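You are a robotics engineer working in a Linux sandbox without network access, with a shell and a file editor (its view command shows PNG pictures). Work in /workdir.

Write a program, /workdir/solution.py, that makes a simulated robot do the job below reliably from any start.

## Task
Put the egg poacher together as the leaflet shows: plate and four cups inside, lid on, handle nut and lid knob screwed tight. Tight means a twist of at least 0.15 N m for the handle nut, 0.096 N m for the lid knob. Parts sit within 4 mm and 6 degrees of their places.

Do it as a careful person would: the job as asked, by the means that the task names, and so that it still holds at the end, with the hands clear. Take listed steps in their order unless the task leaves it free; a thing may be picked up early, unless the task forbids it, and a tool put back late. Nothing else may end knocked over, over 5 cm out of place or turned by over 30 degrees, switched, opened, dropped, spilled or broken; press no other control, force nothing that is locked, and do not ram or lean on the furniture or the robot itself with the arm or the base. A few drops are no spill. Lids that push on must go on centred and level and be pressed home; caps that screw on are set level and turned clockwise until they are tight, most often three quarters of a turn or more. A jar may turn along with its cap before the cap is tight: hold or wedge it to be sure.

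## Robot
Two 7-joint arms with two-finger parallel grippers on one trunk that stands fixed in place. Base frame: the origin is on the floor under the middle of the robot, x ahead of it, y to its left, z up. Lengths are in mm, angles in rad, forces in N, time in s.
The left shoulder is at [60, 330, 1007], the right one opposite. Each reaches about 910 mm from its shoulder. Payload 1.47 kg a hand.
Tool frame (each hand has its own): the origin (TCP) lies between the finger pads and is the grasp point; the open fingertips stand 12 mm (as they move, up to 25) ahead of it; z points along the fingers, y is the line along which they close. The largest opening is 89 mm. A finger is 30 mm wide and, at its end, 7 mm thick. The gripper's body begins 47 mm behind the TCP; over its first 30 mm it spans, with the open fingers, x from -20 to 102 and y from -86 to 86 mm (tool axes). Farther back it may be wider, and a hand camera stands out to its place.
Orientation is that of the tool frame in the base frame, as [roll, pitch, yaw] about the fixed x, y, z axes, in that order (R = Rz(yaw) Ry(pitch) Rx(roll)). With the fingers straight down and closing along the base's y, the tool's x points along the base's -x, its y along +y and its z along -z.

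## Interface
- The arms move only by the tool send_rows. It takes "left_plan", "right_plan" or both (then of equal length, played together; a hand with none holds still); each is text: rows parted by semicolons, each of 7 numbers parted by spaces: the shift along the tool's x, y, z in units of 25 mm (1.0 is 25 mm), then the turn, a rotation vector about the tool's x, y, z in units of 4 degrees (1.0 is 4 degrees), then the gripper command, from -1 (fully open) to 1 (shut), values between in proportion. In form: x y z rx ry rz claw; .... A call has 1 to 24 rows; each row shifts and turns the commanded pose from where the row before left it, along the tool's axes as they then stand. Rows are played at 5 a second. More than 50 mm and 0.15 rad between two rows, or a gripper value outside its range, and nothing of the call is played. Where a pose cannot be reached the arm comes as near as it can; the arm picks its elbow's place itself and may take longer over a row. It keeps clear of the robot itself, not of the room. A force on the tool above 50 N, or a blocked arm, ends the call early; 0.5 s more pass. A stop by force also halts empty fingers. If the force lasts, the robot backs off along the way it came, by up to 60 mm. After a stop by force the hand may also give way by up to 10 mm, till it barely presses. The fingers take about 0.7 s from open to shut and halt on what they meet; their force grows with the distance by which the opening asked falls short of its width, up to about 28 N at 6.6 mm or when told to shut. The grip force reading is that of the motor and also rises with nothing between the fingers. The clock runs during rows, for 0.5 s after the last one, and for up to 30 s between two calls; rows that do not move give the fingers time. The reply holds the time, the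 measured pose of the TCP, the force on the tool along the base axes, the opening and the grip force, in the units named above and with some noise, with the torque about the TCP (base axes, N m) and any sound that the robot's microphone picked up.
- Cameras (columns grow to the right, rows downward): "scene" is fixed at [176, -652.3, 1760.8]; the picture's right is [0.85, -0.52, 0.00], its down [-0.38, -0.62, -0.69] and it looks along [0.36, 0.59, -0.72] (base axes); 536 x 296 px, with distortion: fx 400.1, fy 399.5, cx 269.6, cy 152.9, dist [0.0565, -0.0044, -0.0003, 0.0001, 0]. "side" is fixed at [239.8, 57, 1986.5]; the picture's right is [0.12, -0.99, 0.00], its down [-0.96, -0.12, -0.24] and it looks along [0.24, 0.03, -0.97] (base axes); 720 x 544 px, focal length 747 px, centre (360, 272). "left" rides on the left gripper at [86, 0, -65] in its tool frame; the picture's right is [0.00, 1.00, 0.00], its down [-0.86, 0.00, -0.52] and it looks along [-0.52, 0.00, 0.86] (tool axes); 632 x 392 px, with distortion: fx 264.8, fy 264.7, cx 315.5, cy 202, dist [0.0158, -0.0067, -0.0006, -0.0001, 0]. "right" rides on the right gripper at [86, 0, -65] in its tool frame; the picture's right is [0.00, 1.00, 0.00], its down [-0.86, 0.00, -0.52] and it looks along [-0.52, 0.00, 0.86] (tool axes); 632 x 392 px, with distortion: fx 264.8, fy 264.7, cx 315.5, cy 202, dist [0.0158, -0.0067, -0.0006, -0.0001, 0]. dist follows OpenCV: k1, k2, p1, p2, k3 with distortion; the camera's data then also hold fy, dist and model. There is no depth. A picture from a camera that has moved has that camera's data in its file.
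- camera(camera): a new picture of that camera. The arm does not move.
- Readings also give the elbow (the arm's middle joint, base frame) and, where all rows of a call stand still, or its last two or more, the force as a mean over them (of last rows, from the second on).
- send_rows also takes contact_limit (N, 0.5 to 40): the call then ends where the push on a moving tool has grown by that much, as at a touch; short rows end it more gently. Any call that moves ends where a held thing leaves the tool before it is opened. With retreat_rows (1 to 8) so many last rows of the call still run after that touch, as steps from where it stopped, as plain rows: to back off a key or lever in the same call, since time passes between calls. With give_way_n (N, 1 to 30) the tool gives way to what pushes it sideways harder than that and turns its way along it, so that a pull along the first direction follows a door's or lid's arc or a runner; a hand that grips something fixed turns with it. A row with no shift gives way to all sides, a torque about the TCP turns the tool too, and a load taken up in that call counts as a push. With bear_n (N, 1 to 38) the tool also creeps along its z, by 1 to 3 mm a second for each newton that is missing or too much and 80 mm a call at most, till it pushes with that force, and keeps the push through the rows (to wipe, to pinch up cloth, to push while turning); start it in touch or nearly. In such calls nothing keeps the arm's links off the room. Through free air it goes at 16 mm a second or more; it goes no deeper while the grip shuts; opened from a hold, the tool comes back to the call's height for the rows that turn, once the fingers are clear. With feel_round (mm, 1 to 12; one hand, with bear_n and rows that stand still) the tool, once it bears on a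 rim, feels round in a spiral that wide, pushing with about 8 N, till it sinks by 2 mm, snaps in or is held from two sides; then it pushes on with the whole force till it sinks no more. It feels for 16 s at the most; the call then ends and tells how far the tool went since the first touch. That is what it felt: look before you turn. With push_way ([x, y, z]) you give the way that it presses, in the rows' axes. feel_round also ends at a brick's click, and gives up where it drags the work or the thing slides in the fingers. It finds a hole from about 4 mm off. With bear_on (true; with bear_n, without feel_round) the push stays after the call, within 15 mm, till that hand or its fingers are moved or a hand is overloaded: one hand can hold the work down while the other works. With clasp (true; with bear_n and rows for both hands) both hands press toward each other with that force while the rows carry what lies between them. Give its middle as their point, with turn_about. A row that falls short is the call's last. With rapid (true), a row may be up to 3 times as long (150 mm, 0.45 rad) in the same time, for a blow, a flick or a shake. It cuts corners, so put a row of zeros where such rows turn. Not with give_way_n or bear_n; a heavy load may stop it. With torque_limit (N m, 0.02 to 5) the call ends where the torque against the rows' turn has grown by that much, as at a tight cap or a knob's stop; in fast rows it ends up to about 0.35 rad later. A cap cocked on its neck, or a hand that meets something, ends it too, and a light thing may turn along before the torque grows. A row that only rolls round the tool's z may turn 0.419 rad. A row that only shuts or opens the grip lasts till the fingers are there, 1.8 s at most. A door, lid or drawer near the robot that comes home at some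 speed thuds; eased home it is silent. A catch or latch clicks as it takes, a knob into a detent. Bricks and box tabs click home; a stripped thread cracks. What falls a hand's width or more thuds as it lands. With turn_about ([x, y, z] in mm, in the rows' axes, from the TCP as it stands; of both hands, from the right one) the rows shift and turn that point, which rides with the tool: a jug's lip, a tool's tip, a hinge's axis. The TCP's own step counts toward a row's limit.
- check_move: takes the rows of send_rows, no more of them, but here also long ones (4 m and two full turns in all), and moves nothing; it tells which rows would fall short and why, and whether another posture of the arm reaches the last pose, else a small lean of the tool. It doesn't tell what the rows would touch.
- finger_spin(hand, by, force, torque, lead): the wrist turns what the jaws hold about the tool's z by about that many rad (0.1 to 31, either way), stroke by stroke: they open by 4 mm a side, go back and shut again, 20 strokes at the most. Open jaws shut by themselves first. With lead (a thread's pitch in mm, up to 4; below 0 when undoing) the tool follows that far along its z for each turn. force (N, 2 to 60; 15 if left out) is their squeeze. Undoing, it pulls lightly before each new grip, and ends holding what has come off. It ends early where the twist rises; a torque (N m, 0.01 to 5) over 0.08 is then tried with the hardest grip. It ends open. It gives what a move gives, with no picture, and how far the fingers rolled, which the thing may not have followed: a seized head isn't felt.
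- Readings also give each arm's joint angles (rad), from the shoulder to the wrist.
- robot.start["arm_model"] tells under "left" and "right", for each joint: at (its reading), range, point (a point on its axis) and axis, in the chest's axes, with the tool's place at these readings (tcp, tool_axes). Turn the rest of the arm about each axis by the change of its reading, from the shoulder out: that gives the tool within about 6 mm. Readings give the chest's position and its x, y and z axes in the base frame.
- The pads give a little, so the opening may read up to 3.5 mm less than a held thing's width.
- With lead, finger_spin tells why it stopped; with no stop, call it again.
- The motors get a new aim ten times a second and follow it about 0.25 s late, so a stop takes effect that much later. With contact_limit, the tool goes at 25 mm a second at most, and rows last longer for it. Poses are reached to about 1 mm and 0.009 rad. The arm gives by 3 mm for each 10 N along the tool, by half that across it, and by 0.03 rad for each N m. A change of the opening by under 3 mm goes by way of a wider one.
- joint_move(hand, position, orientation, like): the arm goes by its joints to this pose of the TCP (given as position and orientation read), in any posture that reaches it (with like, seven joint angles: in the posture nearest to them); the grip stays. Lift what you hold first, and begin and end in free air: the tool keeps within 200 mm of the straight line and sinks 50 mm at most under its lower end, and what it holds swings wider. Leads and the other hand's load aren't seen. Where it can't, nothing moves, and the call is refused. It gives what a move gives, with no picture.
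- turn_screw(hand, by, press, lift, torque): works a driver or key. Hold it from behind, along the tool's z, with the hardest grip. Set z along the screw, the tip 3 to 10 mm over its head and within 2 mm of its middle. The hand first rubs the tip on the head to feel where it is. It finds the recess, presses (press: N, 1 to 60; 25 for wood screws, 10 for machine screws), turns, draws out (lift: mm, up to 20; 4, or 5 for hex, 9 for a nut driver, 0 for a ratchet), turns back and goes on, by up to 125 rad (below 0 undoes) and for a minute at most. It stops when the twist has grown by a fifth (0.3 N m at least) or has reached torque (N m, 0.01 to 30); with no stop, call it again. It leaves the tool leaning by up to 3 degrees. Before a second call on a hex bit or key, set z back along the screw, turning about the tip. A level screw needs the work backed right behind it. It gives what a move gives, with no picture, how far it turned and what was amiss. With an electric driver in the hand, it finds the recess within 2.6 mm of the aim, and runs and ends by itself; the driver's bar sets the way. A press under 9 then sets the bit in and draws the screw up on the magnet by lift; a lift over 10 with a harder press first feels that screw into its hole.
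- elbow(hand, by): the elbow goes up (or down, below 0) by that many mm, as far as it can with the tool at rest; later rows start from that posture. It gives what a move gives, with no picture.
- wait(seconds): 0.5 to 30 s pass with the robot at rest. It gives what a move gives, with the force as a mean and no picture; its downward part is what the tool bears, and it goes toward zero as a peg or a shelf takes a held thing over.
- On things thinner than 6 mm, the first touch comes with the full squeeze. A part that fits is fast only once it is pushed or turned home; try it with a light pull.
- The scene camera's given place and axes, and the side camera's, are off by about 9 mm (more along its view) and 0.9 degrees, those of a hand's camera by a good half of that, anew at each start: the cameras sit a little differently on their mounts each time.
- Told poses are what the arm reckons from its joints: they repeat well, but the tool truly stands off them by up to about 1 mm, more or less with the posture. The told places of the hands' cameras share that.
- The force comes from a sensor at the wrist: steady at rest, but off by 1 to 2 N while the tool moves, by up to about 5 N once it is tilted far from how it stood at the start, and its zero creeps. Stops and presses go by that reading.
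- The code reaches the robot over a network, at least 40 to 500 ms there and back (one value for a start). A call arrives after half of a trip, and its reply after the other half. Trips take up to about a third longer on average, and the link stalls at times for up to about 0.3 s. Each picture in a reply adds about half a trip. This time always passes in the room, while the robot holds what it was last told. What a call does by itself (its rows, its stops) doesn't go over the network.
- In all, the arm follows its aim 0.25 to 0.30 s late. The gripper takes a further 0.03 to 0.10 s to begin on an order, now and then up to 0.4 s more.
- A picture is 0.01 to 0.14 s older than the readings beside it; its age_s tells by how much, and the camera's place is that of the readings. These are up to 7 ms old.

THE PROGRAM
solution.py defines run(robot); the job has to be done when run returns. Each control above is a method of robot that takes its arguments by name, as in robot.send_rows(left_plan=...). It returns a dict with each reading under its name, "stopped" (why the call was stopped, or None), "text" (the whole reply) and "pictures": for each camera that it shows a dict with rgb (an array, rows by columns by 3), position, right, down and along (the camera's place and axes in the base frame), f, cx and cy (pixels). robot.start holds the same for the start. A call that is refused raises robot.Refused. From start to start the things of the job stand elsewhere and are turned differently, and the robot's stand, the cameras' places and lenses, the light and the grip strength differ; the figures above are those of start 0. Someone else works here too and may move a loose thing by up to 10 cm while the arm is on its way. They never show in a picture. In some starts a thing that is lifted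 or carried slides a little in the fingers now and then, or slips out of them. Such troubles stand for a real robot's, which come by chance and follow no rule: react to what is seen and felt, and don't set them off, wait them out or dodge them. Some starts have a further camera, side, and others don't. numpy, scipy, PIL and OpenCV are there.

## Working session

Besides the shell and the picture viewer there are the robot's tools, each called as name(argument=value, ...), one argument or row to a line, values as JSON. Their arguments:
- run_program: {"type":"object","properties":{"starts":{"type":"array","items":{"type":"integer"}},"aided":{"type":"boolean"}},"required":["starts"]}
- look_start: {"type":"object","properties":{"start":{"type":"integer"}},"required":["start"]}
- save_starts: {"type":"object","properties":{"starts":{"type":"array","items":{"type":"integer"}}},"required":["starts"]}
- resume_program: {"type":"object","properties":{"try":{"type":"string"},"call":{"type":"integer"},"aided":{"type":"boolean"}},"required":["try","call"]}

Start 0 reads:
time: 0.0
left_position: [456.8, 239.2, 1058.5]
left_orientation: [3.141, 0.0, -3.141]
left_ft_force: [0.0, 0.0, 0.0]
left_wrist_torque: [0.0, 0.0, 0.0]
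left_opening: 88.8
left_grip_force: 0.0
left_joint angles: [1.199, -0.384, -0.813, 2.025, -0.281, 1.395, -2.667]
left_elbow: [67.9, 414.9, 1291.9]
right_position: [450.2, -667.9, 1058.9]
right_orientation: [-3.14, 0.002, -3.14]
right_ft_force: [0.0, 0.0, 0.0]
right_wrist_torque: [0.0, 0.0, 0.0]
right_opening: 88.8
right_grip_force: 0.1
right_joint angles: [-0.469, 0.129, -0.265, 1.627, 0.035, 1.388, 2.402]
right_elbow: [132.9, -381.8, 1291.0]
chest position: [-0.0, 0.1, 1007.0]
chest axes: [[1.0, 0.0004, 0.0], [-0.0004, 1.0, 0.0], [0.0, 0.0, 1.0]]
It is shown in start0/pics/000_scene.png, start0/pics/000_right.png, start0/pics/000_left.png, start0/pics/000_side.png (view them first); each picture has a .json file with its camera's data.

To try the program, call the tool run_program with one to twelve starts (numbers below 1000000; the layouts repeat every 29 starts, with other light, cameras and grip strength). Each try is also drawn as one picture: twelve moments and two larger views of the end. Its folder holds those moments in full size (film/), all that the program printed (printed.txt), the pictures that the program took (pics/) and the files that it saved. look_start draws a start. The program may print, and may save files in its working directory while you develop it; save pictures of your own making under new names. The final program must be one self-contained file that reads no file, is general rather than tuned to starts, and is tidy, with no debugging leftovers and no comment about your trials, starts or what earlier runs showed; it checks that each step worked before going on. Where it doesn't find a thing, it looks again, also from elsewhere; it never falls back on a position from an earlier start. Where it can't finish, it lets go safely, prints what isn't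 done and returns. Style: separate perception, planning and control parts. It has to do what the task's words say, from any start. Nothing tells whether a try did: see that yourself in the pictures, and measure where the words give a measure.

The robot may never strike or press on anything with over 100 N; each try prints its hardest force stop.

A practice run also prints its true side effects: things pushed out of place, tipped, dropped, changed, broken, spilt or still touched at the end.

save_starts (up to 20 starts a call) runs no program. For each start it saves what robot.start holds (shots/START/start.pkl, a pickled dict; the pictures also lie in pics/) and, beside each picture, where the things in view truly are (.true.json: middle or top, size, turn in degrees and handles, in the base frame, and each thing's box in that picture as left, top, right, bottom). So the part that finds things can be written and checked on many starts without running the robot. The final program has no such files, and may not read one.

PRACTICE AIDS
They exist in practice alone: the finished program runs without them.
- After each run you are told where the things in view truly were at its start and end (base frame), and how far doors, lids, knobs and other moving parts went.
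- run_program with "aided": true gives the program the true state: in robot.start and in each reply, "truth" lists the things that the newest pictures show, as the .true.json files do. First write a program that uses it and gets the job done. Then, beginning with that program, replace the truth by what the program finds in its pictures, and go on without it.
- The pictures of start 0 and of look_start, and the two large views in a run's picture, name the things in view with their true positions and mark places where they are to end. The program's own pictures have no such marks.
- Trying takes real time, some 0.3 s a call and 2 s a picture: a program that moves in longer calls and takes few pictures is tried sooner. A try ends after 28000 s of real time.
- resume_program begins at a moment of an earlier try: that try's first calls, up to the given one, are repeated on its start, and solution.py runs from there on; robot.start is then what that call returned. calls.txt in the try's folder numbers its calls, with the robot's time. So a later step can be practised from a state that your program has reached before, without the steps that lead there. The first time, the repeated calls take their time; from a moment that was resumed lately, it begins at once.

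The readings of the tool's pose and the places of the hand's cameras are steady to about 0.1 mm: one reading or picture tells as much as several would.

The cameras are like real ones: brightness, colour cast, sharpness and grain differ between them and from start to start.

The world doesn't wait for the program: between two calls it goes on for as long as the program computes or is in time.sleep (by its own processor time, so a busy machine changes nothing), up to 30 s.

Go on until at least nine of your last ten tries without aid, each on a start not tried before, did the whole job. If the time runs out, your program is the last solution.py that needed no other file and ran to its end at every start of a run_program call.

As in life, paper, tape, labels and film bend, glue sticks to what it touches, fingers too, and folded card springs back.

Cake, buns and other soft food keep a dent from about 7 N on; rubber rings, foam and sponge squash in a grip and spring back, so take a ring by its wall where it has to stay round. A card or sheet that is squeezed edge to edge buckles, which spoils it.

```bash
cd /workdir; ls -laR . | head -50; for f in start0/pics/*.json; do echo $f; cat $f; echo; done; nproc; free -g; python3 -c "import cv2, scipy, numpy; print(cv2.__version__, scipy.__version__, numpy.__version__)"; pip list 2>/dev/null
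```

```text
.:
total 16
drwxr-xr-x  4 agent agent 4096 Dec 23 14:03 .
drwxr-xr-x 22 root  root  4096 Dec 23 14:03 ..
drwxr-xr-x  2 agent agent 4096 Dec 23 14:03 pics
drwxr-xr-x  3 agent agent 4096 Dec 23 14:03 start0

./pics:
total 8
drwxr-xr-x 2 agent agent 4096 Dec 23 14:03 .
drwxr-xr-x 4 agent agent 4096 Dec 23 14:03 ..

./start0:
total 12
drwxr-xr-x 3 agent agent 4096 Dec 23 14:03 .
drwxr-xr-x 4 agent agent 4096 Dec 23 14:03 ..
drwxr-xr-x 2 agent agent 4096 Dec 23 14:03 pics

./start0/pics:
total 1516
drwxr-xr-x 2 agent agent   4096 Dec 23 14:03 .
drwxr-xr-x 3 agent agent   4096 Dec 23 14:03 ..
-rw-r--r-- 1 agent agent    273 Jan  1  1970 000_left.json
-rw-r--r-- 1 agent agent 358916 Jan  1  1970 000_left.png
-rw-r--r-- 1 agent agent    275 Jan  1  1970 000_right.json
-rw-r--r-- 1 agent agent 274835 Jan  1  1970 000_right.png
-rw-r--r-- 1 agent agent    276 Jan  1  1970 000_scene.json
-rw-r--r-- 1 agent agent 264679 Jan  1  1970 000_scene.png
-rw-r--r-- 1 agent agent    194 Jan  1  1970 000_side.json
-rw-r--r-- 1 agent agent 621075 Jan  1  1970 000_side.png
start0/pics/000_left.json
{"position": [370.3, 238.0, 1123.5], "right": [0.0011, 1.0, 0.0002], "down": [0.8555, -0.001, 0.5179], "along": [0.5179, -0.0005, -0.8555], "f": 264.8, "cx": 315.5, "cy": 202.0, "fy": 264.7, "dist": [0.0158, -0.0067, -0.0006, -0.0001, 0], "model": "radial", "age_s": 0.105}
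start0/pics/000_right.json
{"position": [364.1, -667.6, 1123.9], "right": [0.0001, 1.0, -0.0027], "down": [0.8549, 0.0014, 0.5187], "along": [0.5187, -0.0023, -0.8549], "f": 264.8, "cx": 315.5, "cy": 202.0, "fy": 264.7, "dist": [0.0158, -0.0067, -0.0006, -0.0001, 0], "model": "radial", "age_s": 0.116}
start0/pics/000_scene.json
{"position": [176.0, -652.3, 1760.8], "right": [0.8544, -0.5197, 0.0], "down": [-0.3764, -0.6188, -0.6895], "along": [0.3583, 0.5891, -0.7242], "f": 400.1, "cx": 269.6, "cy": 152.9, "fy": 399.5, "dist": [0.0565, -0.0044, -0.0003, 0.0001, 0], "model": "radial", "age_s": 0.109}
start0/pics/000_side.json
{"position": [239.8, 57.0, 1986.5], "right": [0.1219, -0.9925, 0.0], "down": [-0.9638, -0.1183, -0.2391], "along": [0.2373, 0.0291, -0.971], "f": 747.3, "cx": 360.0, "cy": 272.0, "age_s": 0.119}
2
               total        used        free      shared  buff/cache   available
Mem:               3           0           3           0           0           3
Swap:              0           0           0
4.12.0 1.16.1 2.3.5
```

View /workdir/start0/pics/000_scene.png

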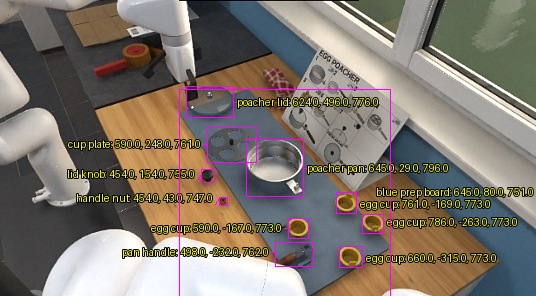

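View /workdir/start0/pics/000_right.png

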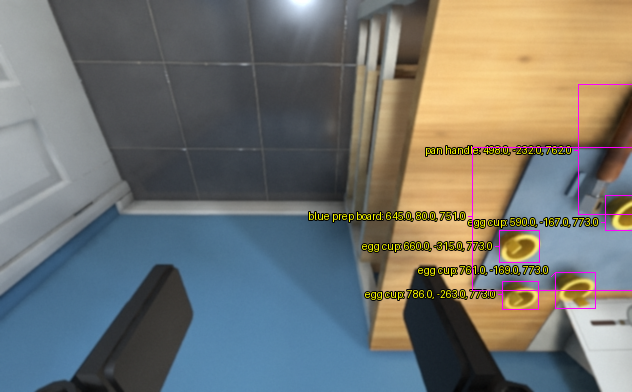

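View /workdir/start0/pics/000_left.png

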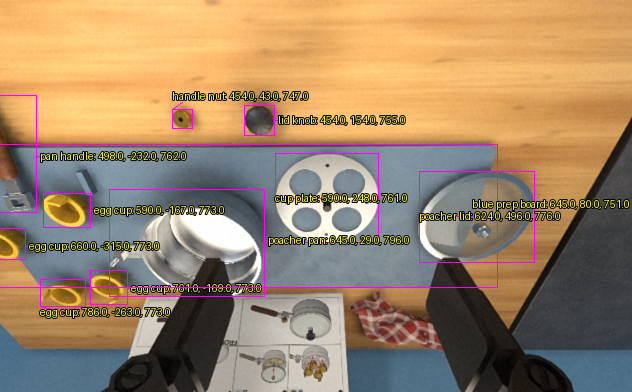

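View /workdir/start0/pics/000_side.png

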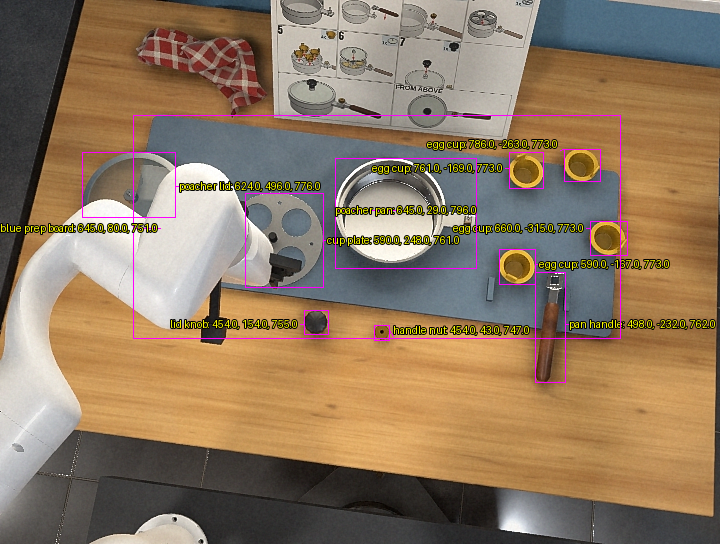

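save_starts(
  starts=[0,1,2,3,4,5,6,7,8,9,10,11,12,13,14,15,16,17,18,19],
)

```text
shots/0: start.pkl, pics/000_scene.true.json, pics/000_right.true.json, pics/000_left.true.json, pics/000_side.true.json
shots/1: start.pkl, pics/000_scene.true.json, pics/000_right.true.json, pics/000_left.true.json, pics/000_side.true.json
shots/2: start.pkl, pics/000_scene.true.json, pics/000_right.true.json, pics/000_left.true.json, pics/000_side.true.json
shots/3: start.pkl, pics/000_scene.true.json, pics/000_right.true.json, pics/000_left.true.json, pics/000_side.true.json
shots/4: start.pkl, pics/000_scene.true.json, pics/000_right.true.json, pics/000_left.true.json, pics/000_side.true.json
shots/5: start.pkl, pics/000_scene.true.json, pics/000_right.true.json, pics/000_left.true.json, pics/000_side.true.json
shots/6: start.pkl, pics/000_scene.true.json, pics/000_right.true.json, pics/000_left.true.json, pics/000_side.true.json
shots/7: start.pkl, pics/000_scene.true.json, pics/000_right.true.json, pics/000_left.true.json, pics/000_side.true.json
shots/8: start.pkl, pics/000_scene.true.json, pics/000_right.true.json, pics/000_left.true.json, pics/000_side.true.json
shots/9: start.pkl, pics/000_scene.true.json, pics/000_right.true.json, pics/000_left.true.json, pics/000_side.true.json
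shots/10: start.pkl, pics/000_scene.true.json, pics/000_right.true.json, pics/000_left.true.json, pics/000_side.true.json
shots/11: start.pkl, pics/000_scene.true.json, pics/000_right.true.json, pics/000_left.true.json, pics/000_side.true.json
shots/12: start.pkl, pics/000_scene.true.json, pics/000_right.true.json, pics/000_left.true.json, pics/000_side.true.json
shots/13: start.pkl, pics/000_scene.true.json, pics/000_right.true.json, pics/000_left.true.json, pics/000_side.true.json
shots/14: start.pkl, pics/000_scene.true.json, pics/000_right.true.json, pics/000_left.true.json, pics/000_side.true.json
shots/15: start.pkl, pics/000_scene.true.json, pics/000_right.true.json, pics/000_left.true.json, pics/000_side.true.json
shots/16: start.pkl, pics/000_scene.true.json, pics/000_right.true.json, pics/000_left.true.json, pics/000_side.true.json
shots/17: start.pkl, pics/000_scene.true.json, pics/000_right.true.json, pics/000_left.true.json, pics/000_side.true.json
shots/18: start.pkl, pics/000_scene.true.json, pics/000_right.true.json, pics/000_left.true.json, pics/000_side.true.json
shots/19: start.pkl, pics/000_scene.true.json, pics/000_right.true.json, pics/000_left.true.json, pics/000_side.true.json
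```

save_starts(
  starts=[20,21,22,23,24,25,26,27,28],
)

```text
shots/20: start.pkl, pics/000_scene.true.json, pics/000_right.true.json, pics/000_left.true.json, pics/000_side.true.json
shots/21: start.pkl, pics/000_scene.true.json, pics/000_right.true.json, pics/000_left.true.json, pics/000_side.true.json
shots/22: start.pkl, pics/000_scene.true.json, pics/000_right.true.json, pics/000_left.true.json, pics/000_side.true.json
shots/23: start.pkl, pics/000_scene.true.json, pics/000_right.true.json, pics/000_left.true.json, pics/000_side.true.json
shots/24: start.pkl, pics/000_scene.true.json, pics/000_right.true.json, pics/000_left.true.json, pics/000_side.true.json
shots/25: start.pkl, pics/000_scene.true.json, pics/000_right.true.json, pics/000_left.true.json, pics/000_side.true.json
shots/26: start.pkl, pics/000_scene.true.json, pics/000_right.true.json, pics/000_left.true.json, pics/000_side.true.json
shots/27: start.pkl, pics/000_scene.true.json, pics/000_right.true.json, pics/000_left.true.json, pics/000_side.true.json
shots/28: start.pkl, pics/000_scene.true.json, pics/000_right.true.json, pics/000_left.true.json, pics/000_side.true.json
```

```bash
cd /workdir; ls -R shots/0; cat shots/0/pics/000_side.true.json; echo; python3 -c "
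import pickle
d=pickle.load(open('shots/0/start.pkl','rb'))
for k,v in d.items():
    if k=='pictures':
        for c,p in v.items(): print(c,{a:(b if a!='rgb' else b.shape) for a,b in p.items()})
    else: print(k,v)
"
```

```text
shots/0:
pics
start.pkl

shots/0/pics:
000_left.json
000_left.png
000_left.true.json
000_right.json
000_right.png
000_right.true.json
000_scene.json
000_scene.png
000_scene.true.json
000_side.json
000_side.png
000_side.true.json
{"time_s": 0.0, "things": [{"name": "pan handle", "centre": [498.0, -232.0, 762.0], "size": [181.0, 26.0, 24.0], "yaw": 178.0, "tilt": 23, "foot_top_z": [734.0, 789.0], "box": [535, 272, 565, 382]}, {"name": "cup plate", "centre": [590.0, 248.0, 761.0], "size": [170.0, 170.0, 23.0], "yaw": -90.0, "tilt": 0, "foot_top_z": [750.0, 773.0], "box": [245, 193, 323, 287]}, {"name": "egg cup", "centre": [761.0, -169.0, 773.0], "size": [56.0, 59.0, 46.0], "yaw": -60.0, "tilt": 0, "foot_top_z": [750.0, 796.0], "box": [509, 152, 543, 188]}, {"name": "egg cup", "centre": [786.0, -263.0, 773.0], "size": [56.0, 59.0, 46.0], "yaw": 149.0, "tilt": 0, "foot_top_z": [750.0, 796.0], "box": [564, 149, 600, 181]}, {"name": "egg cup", "centre": [590.0, -167.0, 773.0], "size": [56.0, 59.0, 46.0], "yaw": 69.0, "tilt": 0, "foot_top_z": [750.0, 796.0], "box": [499, 249, 535, 284]}, {"name": "egg cup", "centre": [660.0, -315.0, 773.0], "size": [56.0, 59.0, 46.0], "yaw": 152.0, "tilt": 0, "foot_top_z": [750.0, 796.0], "box": [590, 221, 627, 255]}, {"name": "poacher lid", "centre": [624.0, 496.0, 776.0], "size": [178.0, 178.0, 52.0], "yaw": -161.0, "tilt": 0, "foot_top_z": [750.0, 802.0], "box": [82, 152, 175, 217]}, {"name": "handle nut", "centre": [454.0, 43.0, 747.0], "size": [22.0, 22.0, 15.0], "yaw": 160.0, "tilt": 0, "foot_top_z": [740.0, 755.0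], "box": [374, 325, 389, 340]}, {"name": "lid knob", "centre": [454.0, 154.0, 755.0], "size": [38.0, 38.0, 30.0], "yaw": 74.0, "tilt": 0, "foot_top_z": [740.0, 770.0], "box": [304, 310, 328, 334]}, {"name": "poacher pan", "centre": [645.0, 29.0, 796.0], "size": [231.0, 179.0, 92.0], "yaw": -90.0, "tilt": 0, "foot_top_z": [750.0, 842.0], "box": [335, 158, 476, 268]}, {"name": "blue prep board", "centre": [645.0, 80.0, 751.0], "size": [840.0, 300.0, 22.0], "yaw": -90.0, "tilt": 0, "foot_top_z": [740.0, 762.0], "box": [133, 115, 620, 338]}]}
stopped None
text time: 0.0
left_position: [456.8, 239.2, 1058.5]
left_orientation: [3.141, 0.0, -3.141]
left_ft_force: [0.0, 0.0, 0.0]
left_wrist_torque: [0.0, 0.0, 0.0]
left_opening: 88.8
left_grip_force: 0.0
left_joint angles: [1.199, -0.384, -0.813, 2.025, -0.281, 1.395, -2.667]
left_elbow: [67.9, 414.9, 1291.9]
right_position: [450.2, -667.9, 1058.9]
right_orientation: [-3.14, 0.002, -3.14]
right_ft_force: [0.0, 0.0, 0.0]
right_wrist_torque: [0.0, 0.0, 0.0]
right_opening: 88.8
right_grip_force: 0.1
right_joint angles: [-0.469, 0.129, -0.265, 1.627, 0.035, 1.388, 2.402]
right_elbow: [132.9, -381.8, 1291.0]
chest position: [-0.0, 0.1, 1007.0]
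chest axes: [[1.0, 0.0004, 0.0], [-0.0004, 1.0, 0.0], [0.0, 0.0, 1.0]]
time 0.0
left_position [456.8, 239.2, 1058.5]
left_orientation [3.141, 0.0, -3.141]
left_ft_force [0.0, 0.0, 0.0]
left_wrist_torque [0.0, 0.0, 0.0]
left_opening 88.8
left_grip_force 0.0
left_joint angles [1.199, -0.384, -0.813, 2.025, -0.281, 1.395, -2.667]
left_elbow [67.9, 414.9, 1291.9]
right_position [450.2, -667.9, 1058.9]
right_orientation [-3.14, 0.002, -3.14]
right_ft_force [0.0, 0.0, 0.0]
right_wrist_torque [0.0, 0.0, 0.0]
right_opening 88.8
right_grip_force 0.1
right_joint angles [-0.469, 0.129, -0.265, 1.627, 0.035, 1.388, 2.402]
right_elbow [132.9, -381.8, 1291.0]
chest position [-0.0, 0.1, 1007.0]
chest axes [[1.0, 0.0004, 0.0], [-0.0004, 1.0, 0.0], [0.0, 0.0, 1.0]]
scene {'position': array([ 176. , -652.3, 1760.8]), 'right': array([ 0.8544, -0.5197,  0.    ]), 'down': array([-0.3764, -0.6188, -0.6895]), 'along': array([ 0.3583,  0.5891, -0.7242]), 'f': 400.1, 'cx': 269.6, 'cy': 152.9, 'fy': 399.5, 'dist': array([ 0.0565, -0.0044, -0.0003,  0.0001,  0.    ]), 'model': 'radial', 'age_s': 0.109, 'rgb': (296, 536, 3)}
right {'position': array([ 364.1, -667.6, 1123.9]), 'right': array([ 1.0e-04,  1.0e+00, -2.7e-03]), 'down': array([0.8549, 0.0014, 0.5187]), 'along': array([ 0.5187, -0.0023, -0.8549]), 'f': 264.8, 'cx': 315.5, 'cy': 202.0, 'fy': 264.7, 'dist': array([ 0.0158, -0.0067, -0.0006, -0.0001,  0.    ]), 'model': 'radial', 'age_s': 0.116, 'rgb': (392, 632, 3)}
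left {'position': array([ 370.3,  238. , 1123.5]), 'right': array([1.1e-03, 1.0e+00, 2.0e-04]), 'down': array([ 0.8555, -0.001 ,  0.5179]), 'along': array([ 5.179e-01, -5.000e-04, -8.555e-01]), 'f': 264.8, 'cx': 315.5, 'cy': 202.0, 'fy': 264.7, 'dist': array([ 0.0158, -0.0067, -0.0006, -0.0001,  0.    ]), 'model': 'radial', 'age_s': 0.105, 'rgb': (392, 632, 3)}
side {'position': array([ 239.8,   57. , 1986.5]), 'right': array([ 0.1219, -0.9925,  0.    ]), 'down': array([-0.9638, -0.1183, -0.2391]), 'along': array([ 0.2373,  0.0291, -0.971 ]), 'f': 747.3, 'cx': 360.0, 'cy': 272.0, 'age_s': 0.119, 'rgb': (544, 720, 3)}
arm_model {'left': {'at': [1.19974, -0.3838, -0.81297, 2.02493, -0.28082, 1.39399, -2.66651], 'range': [[-3.05433, 3.05433], [-2.02458, 2.05949], [-3.05433, 3.05433], [-0.05236, 3.15905], [-3.05433, 3.05433], [-1.65806, 3.10669], [-3.05433, 3.05433]], 'point': [[60.0, 330.0, 0.0], [60.0, 330.0, 0.0], [20.2, 432.2, 271.7], [67.9, 414.9, 285.2], [389.2, 273.8, 298.4], [389.2, 273.8, 298.4], [456.9, 239.1, 201.5]], 'axis': [[0.0, 0.0, -1.0], [0.932, 0.3626, 0.0], [0.1357, -0.3489, -0.9273], [0.3963, 0.8769, -0.2719], [-0.8756, 0.4501, 0.1755], [0.4574, 0.8893, 0.001], [-0.0009, -0.0007, 1.0]], 'slides': [False, False, False, False, False, False, False], 'tcp': [457.0, 239.2, 51.7], 'tool_axes': [[-1.0, 0.0, -0.0009], [0.0, 1.0, 0.0007], [0.0009, 0.0007, -1.0]]}, 'right': {'at': [-0.46932, 0.12985, -0.26564, 1.62665, 0.03421, 1.38719, 2.40122], 'range': [[-3.05433, 3.05433], [-2.02458, 2.05949], [-3.05433, 3.05433], [-0.05236, 3.15905], [-3.05433, 3.05433], [-1.65806, 3.10669], [-3.05433, 3.05433]], 'point': [[60.0, -330.0, 0.0], [60.0, -330.0, 0.0], [93.9, -347.2, 290.5], [132.4, -382.2, 284.0], [393.5, -616.5, 298.4], [393.5, -616.5, 298.4], [449.9, -667.9, 201.6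]], 'axis': [[0.0, 0.0, 1.0], [0.4523, 0.8919, 0.0], [0.1155, -0.0586, 0.9916], [0.6686, 0.7429, -0.034], [0.727, -0.6625, -0.1802], [0.6735, 0.7392, -0.0004], [0.0015, -0.0019, -1.0]], 'slides': [False, False, False, False, False, False, False], 'tcp': [450.1, -668.2, 51.8], 'tool_axes': [[-1.0, -0.0013, -0.0015], [-0.0013, 1.0, -0.0019], [0.0015, -0.0019, -1.0]]}}
```

```bash
cd /workdir; mkdir -p dev; cat > dev/common.py <<'E'
import pickle, json, glob, numpy as np
def load(s):
    return pickle.load(open(f'/workdir/shots/{s}/start.pkl','rb'))
def truth(s):
    out={}
    for f in glob.glob(f'/workdir/shots/{s}/pics/*.true.json'):
        for t in json.load(open(f))['things']:
            out[(t['name'],tuple(t['centre']))]=t
    return list(out.values())
E
cd dev; python3 -c "
from common import *
for s in range(29):
    d=load(s)
    print('==',s,list(d['pictures']),d['left_position'],d['right_position'],d['chest position'], [ (p['rgb'].shape[:2],p['f']) for p in d['pictures'].values()], d['pictures']['scene']['position'])
    for t in sorted(truth(s),key=lambda t:t['name']):
        if s<6: print('  ',t['name'],t['centre'],t['size'],t['yaw'],t['tilt'],t['foot_top_z'],{k:v for k,v in t.items() if k not in ('name','centre','size','yaw','tilt','foot_top_z','box')})
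"
```

```text
== 0 ['scene', 'right', 'left', 'side'] [456.8, 239.2, 1058.5] [450.2, -667.9, 1058.9] [-0.0, 0.1, 1007.0] [((296, 536), 400.1), ((392, 632), 264.8), ((392, 632), 264.8), ((544, 720), 747.3)] [ 176.  -652.3 1760.8]
   blue prep board [645.0, 80.0, 751.0] [840.0, 300.0, 22.0] -90.0 0 [740.0, 762.0] {}
   cup plate [590.0, 248.0, 761.0] [170.0, 170.0, 23.0] -90.0 0 [750.0, 773.0] {}
   egg cup [761.0, -169.0, 773.0] [56.0, 59.0, 46.0] -60.0 0 [750.0, 796.0] {}
   egg cup [786.0, -263.0, 773.0] [56.0, 59.0, 46.0] 149.0 0 [750.0, 796.0] {}
   egg cup [590.0, -167.0, 773.0] [56.0, 59.0, 46.0] 69.0 0 [750.0, 796.0] {}
   egg cup [660.0, -315.0, 773.0] [56.0, 59.0, 46.0] 152.0 0 [750.0, 796.0] {}
   handle nut [454.0, 43.0, 747.0] [22.0, 22.0, 15.0] 160.0 0 [740.0, 755.0] {}
   lid knob [454.0, 154.0, 755.0] [38.0, 38.0, 30.0] 74.0 0 [740.0, 770.0] {}
   pan handle [498.0, -232.0, 762.0] [181.0, 26.0, 24.0] 178.0 23 [734.0, 789.0] {}
   poacher lid [624.0, 496.0, 776.0] [178.0, 178.0, 52.0] -161.0 0 [750.0, 802.0] {}
   poacher pan [645.0, 29.0, 796.0] [231.0, 179.0, 92.0] -90.0 0 [750.0, 842.0] {}
== 1 ['scene', 'right', 'left', 'side'] [410.4, 214.8, 1094.7] [396.4, -547.5, 1113.0] [0.0, 0.1, 1007.0] [((296, 536), 350.3), ((392, 632), 264.8), ((392, 632), 264.8), ((544, 720), 747.3)] [ 205.9  782.7 1505.9]
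   cup plate [640.0, 298.0, 761.0] [170.0, 170.0, 23.0] -90.0 0 [750.0, 773.0] {}
   egg cup [803.0, -70.0, 773.0] [56.0, 59.0, 46.0] -70.0 0 [750.0, 796.0] {}
   egg cup [829.0, -161.0, 773.0] [56.0, 59.0, 46.0] 31.0 0 [750.0, 796.0] {}
   egg cup [706.0, -117.0, 773.0] [56.0, 59.0, 46.0] 83.0 0 [750.0, 796.0] {}
   egg cup [720.0, -197.0, 773.0] [56.0, 59.0, 46.0] -8.0 0 [750.0, 796.0] {}
   handle nut [500.0, 96.0, 747.0] [22.0, 22.0, 15.0] 77.0 0 [740.0, 755.0] {}
   lid knob [613.0, 507.0, 765.0] [38.0, 38.0, 30.0] -151.0 0 [750.0, 780.0] {}
   pan handle [475.0, -188.0, 752.0] [181.0, 26.0, 24.0] 132.0 155 [735.0, 769.0] {}
   poacher lid [749.0, 452.0, 776.0] [178.0, 178.0, 52.0] -90.0 0 [750.0, 802.0] {}
   poacher pan [695.0, 79.0, 796.0] [231.0, 179.0, 92.0] -90.0 0 [750.0, 842.0] {}
== 2 ['scene', 'right', 'left', 'side'] [416.1, 202.6, 1021.9] [439.2, -145.8, 1059.3] [-0.2, 0.1, 1006.7] [((296, 536), 279.0), ((392, 632), 264.8), ((392, 632), 264.8), ((544, 720), 608.7)] [ 771.3 -477.7 1612.4]
   blue prep board [595.0, 80.0, 751.0] [840.0, 300.0, 22.0] -90.0 0 [740.0, 762.0] {}
   cup plate [540.0, 248.0, 761.0] [170.0, 170.0, 23.0] -90.0 0 [750.0, 773.0] {}
   egg cup [613.0, -302.0, 773.0] [56.0, 59.0, 46.0] -21.0 0 [750.0, 796.0] {}
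   egg cup [734.0, -215.0, 773.0] [56.0, 59.0, 46.0] 62.0 0 [750.0, 796.0] {}
   egg cup [422.0, -203.0, 763.0] [56.0, 59.0, 46.0] -81.0 0 [740.0, 786.0] {}
   egg cup [410.0, -50.0, 765.0] [56.0, 59.0, 46.0] 120.0 69 [719.0, 811.0] {}
   handle nut [425.0, -122.0, 750.0] [22.0, 22.0, 15.0] 66.0 58 [733.0, 768.0] {}
   lid knob [418.0, 480.0, 755.0] [38.0, 38.0, 30.0] -53.0 0 [740.0, 770.0] {}
   pan handle [500.0, -207.0, 770.0] [181.0, 26.0, 24.0] -90.0 0 [758.0, 782.0] {}
   poacher lid [646.0, 467.0, 776.0] [178.0, 178.0, 52.0] 8.0 0 [750.0, 802.0] {}
   poacher pan [595.0, 29.0, 796.0] [231.0, 179.0, 92.0] -90.0 0 [750.0, 842.0] {}
== 3 ['scene', 'right', 'left', 'side'] [424.7, 182.9, 1069.8] [404.7, -224.7, 1047.9] [0.0, -0.0, 1007.1] [((296, 536), 400.1), ((392, 632), 264.8), ((392, 632), 264.8), ((544, 720), 606.6)] [-104.5  955.8 1562.5]
   blue prep board [595.0, 30.0, 751.0] [840.0, 300.0, 22.0] -90.0 0 [740.0, 762.0] {}
   cup plate [540.0, 198.0, 761.0] [170.0, 170.0, 23.0] -90.0 0 [750.0, 773.0] {}
   egg cup [424.0, -16.0, 767.0] [56.0, 59.0, 46.0] 91.0 18 [736.0, 798.0] {}
   egg cup [595.0, -416.0, 763.0] [56.0, 59.0, 46.0] -169.0 0 [740.0, 786.0] {}
   egg cup [614.0, -296.0, 773.0] [56.0, 59.0, 46.0] 56.0 0 [750.0, 796.0] {}
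   egg cup [410.0, -235.0, 763.0] [56.0, 59.0, 46.0] -133.0 0 [740.0, 786.0] {}
   handle nut [727.0, 62.0, 757.0] [22.0, 22.0, 15.0] 109.0 0 [750.0, 765.0] {}
   lid knob [672.0, 196.0, 765.0] [38.0, 38.0, 30.0] -99.0 0 [750.0, 780.0] {}
   pan handle [500.0, -257.0, 770.0] [181.0, 26.0, 24.0] -90.0 0 [758.0, 782.0] {}
   poacher lid [649.0, 352.0, 776.0] [178.0, 178.0, 52.0] -90.0 0 [750.0, 802.0] {}
   poacher pan [595.0, -21.0, 796.0] [231.0, 179.0, 92.0] -90.0 0 [750.0, 842.0] {}
== 4 ['scene', 'right', 'left', 'side'] [427.2, 178.0, 1011.2] [372.6, -120.4, 1083.8] [0.1, -0.1, 1007.1] [((296, 536), 264.4), ((392, 632), 264.8), ((392, 632), 264.8), ((544, 720), 654.9)] [ 628.3 -693.6 1591.2]
   blue prep board [595.0, 30.0, 751.0] [840.0, 300.0, 22.0] -90.0 0 [740.0, 762.0] {}
   cup plate [405.0, 215.0, 758.0] [170.0, 170.0, 23.0] 91.0 5 [740.0, 777.0] {}
   egg cup [402.0, -95.0, 763.0] [56.0, 59.0, 46.0] -74.0 0 [740.0, 786.0] {}
   egg cup [664.0, -322.0, 773.0] [56.0, 59.0, 46.0] 171.0 0 [750.0, 796.0] {}
   egg cup [651.0, -233.0, 773.0] [56.0, 59.0, 46.0] -123.0 0 [750.0, 796.0] {}
   egg cup [627.0, -421.0, 763.0] [56.0, 59.0, 46.0] -57.0 0 [740.0, 786.0] {}
   handle nut [436.0, -200.0, 750.0] [22.0, 22.0, 15.0] 178.0 58 [737.0, 764.0] {}
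   lid knob [473.0, 385.0, 765.0] [38.0, 38.0, 30.0] -109.0 0 [750.0, 780.0] {}
   pan handle [460.0, -271.0, 762.0] [181.0, 26.0, 24.0] -12.0 0 [750.0, 774.0] {}
   poacher lid [642.0, 396.0, 776.0] [178.0, 178.0, 52.0] -100.0 0 [750.0, 802.0] {}
   poacher pan [595.0, -21.0, 796.0] [231.0, 179.0, 92.0] -90.0 0 [750.0, 842.0] {}
== 5 ['scene', 'right', 'left', 'side'] [363.4, 146.1, 1089.4] [320.9, -633.9, 1095.4] [-0.0, -0.0, 1007.0] [((296, 536), 400.1), ((392, 632), 264.8), ((392, 632), 264.8), ((544, 720), 615.7)] [ 225.5  858.8 1848.5]
   cup plate [590.0, 148.0, 761.0] [170.0, 170.0, 23.0] -90.0 0 [750.0, 773.0] {}
   egg cup [753.0, -220.0, 773.0] [56.0, 59.0, 46.0] -70.0 0 [750.0, 796.0] {}
   egg cup [459.0, -166.0, 763.0] [56.0, 59.0, 46.0] 85.0 0 [740.0, 786.0] {}
   egg cup [643.0, -338.0, 773.0] [56.0, 59.0, 46.0] -13.0 0 [750.0, 796.0] {}
   egg cup [848.0, -311.0, 763.0] [56.0, 59.0, 46.0] 98.0 0 [740.0, 786.0] {}
   handle nut [661.0, -456.0, 750.0] [22.0, 22.0, 15.0] 17.0 58 [733.0, 768.0] {}
   lid knob [453.0, 258.0, 755.0] [38.0, 38.0, 30.0] -164.0 0 [740.0, 770.0] {}
   pan handle [545.0, -364.0, 769.0] [181.0, 26.0, 24.0] -113.0 25 [744.0, 794.0] {}
   poacher lid [699.0, 302.0, 776.0] [178.0, 178.0, 52.0] -90.0 0 [750.0, 802.0] {}
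== 6 ['scene', 'right', 'left', 'side'] [374.0, 116.9, 1092.3] [358.6, -156.4, 1085.5] [0.1, -0.1, 1007.0] [((296, 536), 311.9), ((392, 632), 264.8), ((392, 632), 264.8), ((544, 720), 513.6)] [ 220.7 -798.8 1506.3]
== 7 ['scene', 'right', 'left', 'side'] [406.6, 221.5, 1080.4] [377.2, -107.4, 1075.2] [0.2, 0.0, 1007.1] [((296, 536), 348.3), ((392, 632), 264.8), ((392, 632), 264.8), ((544, 720), 557.4)] [ 189.5 -677.  1387.2]
== 8 ['scene', 'right', 'left', 'side'] [379.9, 94.5, 1061.3] [390.0, -248.1, 1071.9] [-0.1, 0.0, 1007.0] [((296, 536), 399.9), ((392, 632), 264.8), ((392, 632), 264.8), ((544, 720), 607.4)] [ 821.   954.3 1781.1]
== 9 ['scene', 'right', 'left', 'side'] [393.2, 243.2, 1082.9] [444.3, -131.0, 1015.4] [0.1, 0.2, 1006.9] [((296, 536), 367.2), ((392, 632), 264.8), ((392, 632), 264.8), ((544, 720), 701.8)] [ 285.7 -718.6 1435.6]
== 10 ['scene', 'right', 'left', 'side'] [438.7, 147.9, 1008.5] [429.6, -317.5, 1053.1] [0.0, 0.0, 1006.9] [((296, 536), 400.1), ((392, 632), 264.8), ((392, 632), 264.8), ((544, 720), 602.8)] [  174.3 -1035.5  1792.5]
== 11 ['scene', 'right', 'left', 'side'] [366.5, 137.4, 1113.3] [384.4, -257.1, 1053.7] [0.1, -0.1, 1007.1] [((296, 536), 259.7), ((392, 632), 264.8), ((392, 632), 264.8), ((544, 720), 600.4)] [ 355.7  664.9 1601.2]
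== 12 ['scene', 'right', 'left', 'side'] [617.5, 89.5, 1036.3] [454.3, -261.8, 1028.1] [0.1, -0.2, 1007.0] [((296, 536), 360.6), ((392, 632), 264.8), ((392, 632), 264.8), ((544, 720), 506.6)] [ 327.6 -813.8 1386.6]
== 13 ['scene', 'right', 'left', 'side'] [438.5, 232.5, 1080.8] [350.4, -605.6, 1044.3] [-0.1, -0.0, 1006.9] [((296, 536), 400.1), ((392, 632), 264.8), ((392, 632), 264.8), ((544, 720), 576.1)] [ 197.5 1117.4 1596.5]
== 14 ['scene', 'right', 'left', 'side'] [400.9, 232.1, 1084.5] [467.7, -645.3, 1039.3] [0.0, 0.0, 1007.0] [((296, 536), 364.5), ((392, 632), 264.8), ((392, 632), 264.8), ((544, 720), 525.3)] [ 247.9 -592.8 1795.2]
== 15 ['scene', 'right', 'left', 'side'] [407.4, 218.9, 1089.1] [371.3, -122.8, 1112.3] [0.0, -0.0, 1007.0] [((296, 536), 379.3), ((392, 632), 264.8), ((392, 632), 264.8), ((544, 720), 747.3)] [  97.6 -727.3 1406.6]
== 16 ['scene', 'right', 'left', 'side'] [387.0, 60.2, 1092.3] [447.7, -309.2, 1040.7] [0.0, 0.1, 1006.9] [((296, 536), 271.9), ((392, 632), 264.8), ((392, 632), 264.8), ((544, 720), 747.3)] [ 774.3 -598.4 1707.7]
== 17 ['scene', 'right', 'left', 'side'] [430.4, 169.5, 1043.3] [322.3, -632.6, 1030.6] [0.2, 0.0, 1006.8] [((296, 536), 337.5), ((392, 632), 264.8), ((392, 632), 264.8), ((544, 720), 747.3)] [ 139.6 -611.8 1717.3]
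== 18 ['scene', 'right', 'left', 'side'] [412.7, 209.9, 1023.1] [368.0, -134.0, 1074.6] [0.0, 0.1, 1007.0] [((296, 536), 400.1), ((392, 632), 264.8), ((392, 632), 264.8), ((544, 720), 674.7)] [ 842.6 -999.3 1728.7]
== 19 ['scene', 'right', 'left', 'side'] [377.0, 268.3, 1067.5] [451.8, -99.1, 1046.8] [-0.2, 0.1, 1006.9] [((296, 536), 296.5), ((392, 632), 264.8), ((392, 632), 264.8), ((544, 720), 593.5)] [ 807.9  734.8 1620.8]
== 20 ['scene', 'right', 'left', 'side'] [399.3, 234.3, 1108.0] [480.5, -128.5, 1013.3] [0.1, -0.1, 1006.9] [((296, 536), 352.9), ((392, 632), 264.8), ((392, 632), 264.8), ((544, 720), 657.8)] [ 215.   752.2 1427.9]
== 21 ['scene', 'right', 'left', 'side'] [460.1, 49.2, 987.6] [415.1, -348.5, 1045.4] [-0.1, -0.1, 1007.1] [((296, 536), 267.6), ((392, 632), 264.8), ((392, 632), 264.8), ((544, 720), 747.3)] [ 788.3 -612.1 1692.1]
== 22 ['scene', 'right', 'left', 'side'] [418.7, 198.2, 1023.2] [435.7, -156.3, 1054.4] [0.2, -0.1, 1007.1] [((296, 536), 336.8), ((392, 632), 264.8), ((392, 632), 264.8), ((544, 720), 560.9)] [ 230.4 -744.2 1423.7]
== 23 ['scene', 'right', 'left', 'side'] [425.0, 182.8, 1029.9] [340.4, -616.2, 1018.6] [0.0, 0.1, 1007.1] [((296, 536), 321.2), ((392, 632), 264.8), ((392, 632), 264.8), ((544, 720), 554.0)] [ 688.2 -790.9 1638.8]
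== 24 ['scene', 'right', 'left', 'side'] [388.3, 251.7, 1077.2] [387.2, -64.6, 1113.4] [0.1, 0.1, 1006.9] [((296, 536), 398.7), ((392, 632), 264.8), ((392, 632), 264.8), ((544, 720), 545.0)] [ 148.  -537.1 1457.2]
== 25 ['scene', 'right', 'left', 'side'] [388.3, 252.1, 1049.3] [385.4, -73.3, 1100.1] [-0.1, -0.3, 1007.1] [((296, 536), 400.1), ((392, 632), 264.8), ((392, 632), 264.8), ((544, 720), 747.3)] [ 138.8 -933.9 1617.4]
== 26 ['scene', 'right', 'left', 'side'] [455.6, 80.3, 1049.6] [435.0, -243.8, 1075.8] [-0.1, -0.1, 1006.8] [((296, 536), 383.5), ((392, 632), 264.8), ((392, 632), 264.8), ((544, 720), 519.9)] [ 122.1  345.7 1736. ]
== 27 ['scene', 'right', 'left', 'side'] [425.5, 182.5, 1056.4] [369.9, -126.9, 1075.2] [0.0, -0.0, 1006.8] [((296, 536), 315.6), ((392, 632), 264.8), ((392, 632), 264.8), ((544, 720), 586.1)] [ 326.1 -731.1 1470.5]
== 28 ['scene', 'right', 'left', 'side'] [355.1, 165.6, 1113.7] [427.2, -178.0, 1011.2] [0.2, 0.0, 1007.1] [((296, 536), 337.9), ((392, 632), 264.8), ((392, 632), 264.8), ((544, 720), 600.6)] [  61.5  800.5 1429.6]
```

```bash
cd /workdir/dev; python3 -c "
from common import *
import cv2
ims=[]
for s in range(12):
    d=load(s)
    im=cv2.resize(d['pictures']['scene']['rgb'],(600,340))
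    cv2.putText(im,str(s),(5,20),0,0.7,(255,255,0),2)
    ims.append(im)
g=np.vstack([np.hstack(ims[i:i+3]) for i in range(0,12,3)])
cv2.imwrite('/tmp/a.png',g[...,::-1])
d=load(0)
im=d['pictures']['side']['rgb'][0:150,260:550]
cv2.imwrite('/tmp/b.png',cv2.resize(im,None,fx=5,fy=5,interpolation=cv2.INTER_CUBIC)[...,::-1])
"
```

```text
(no output)
```

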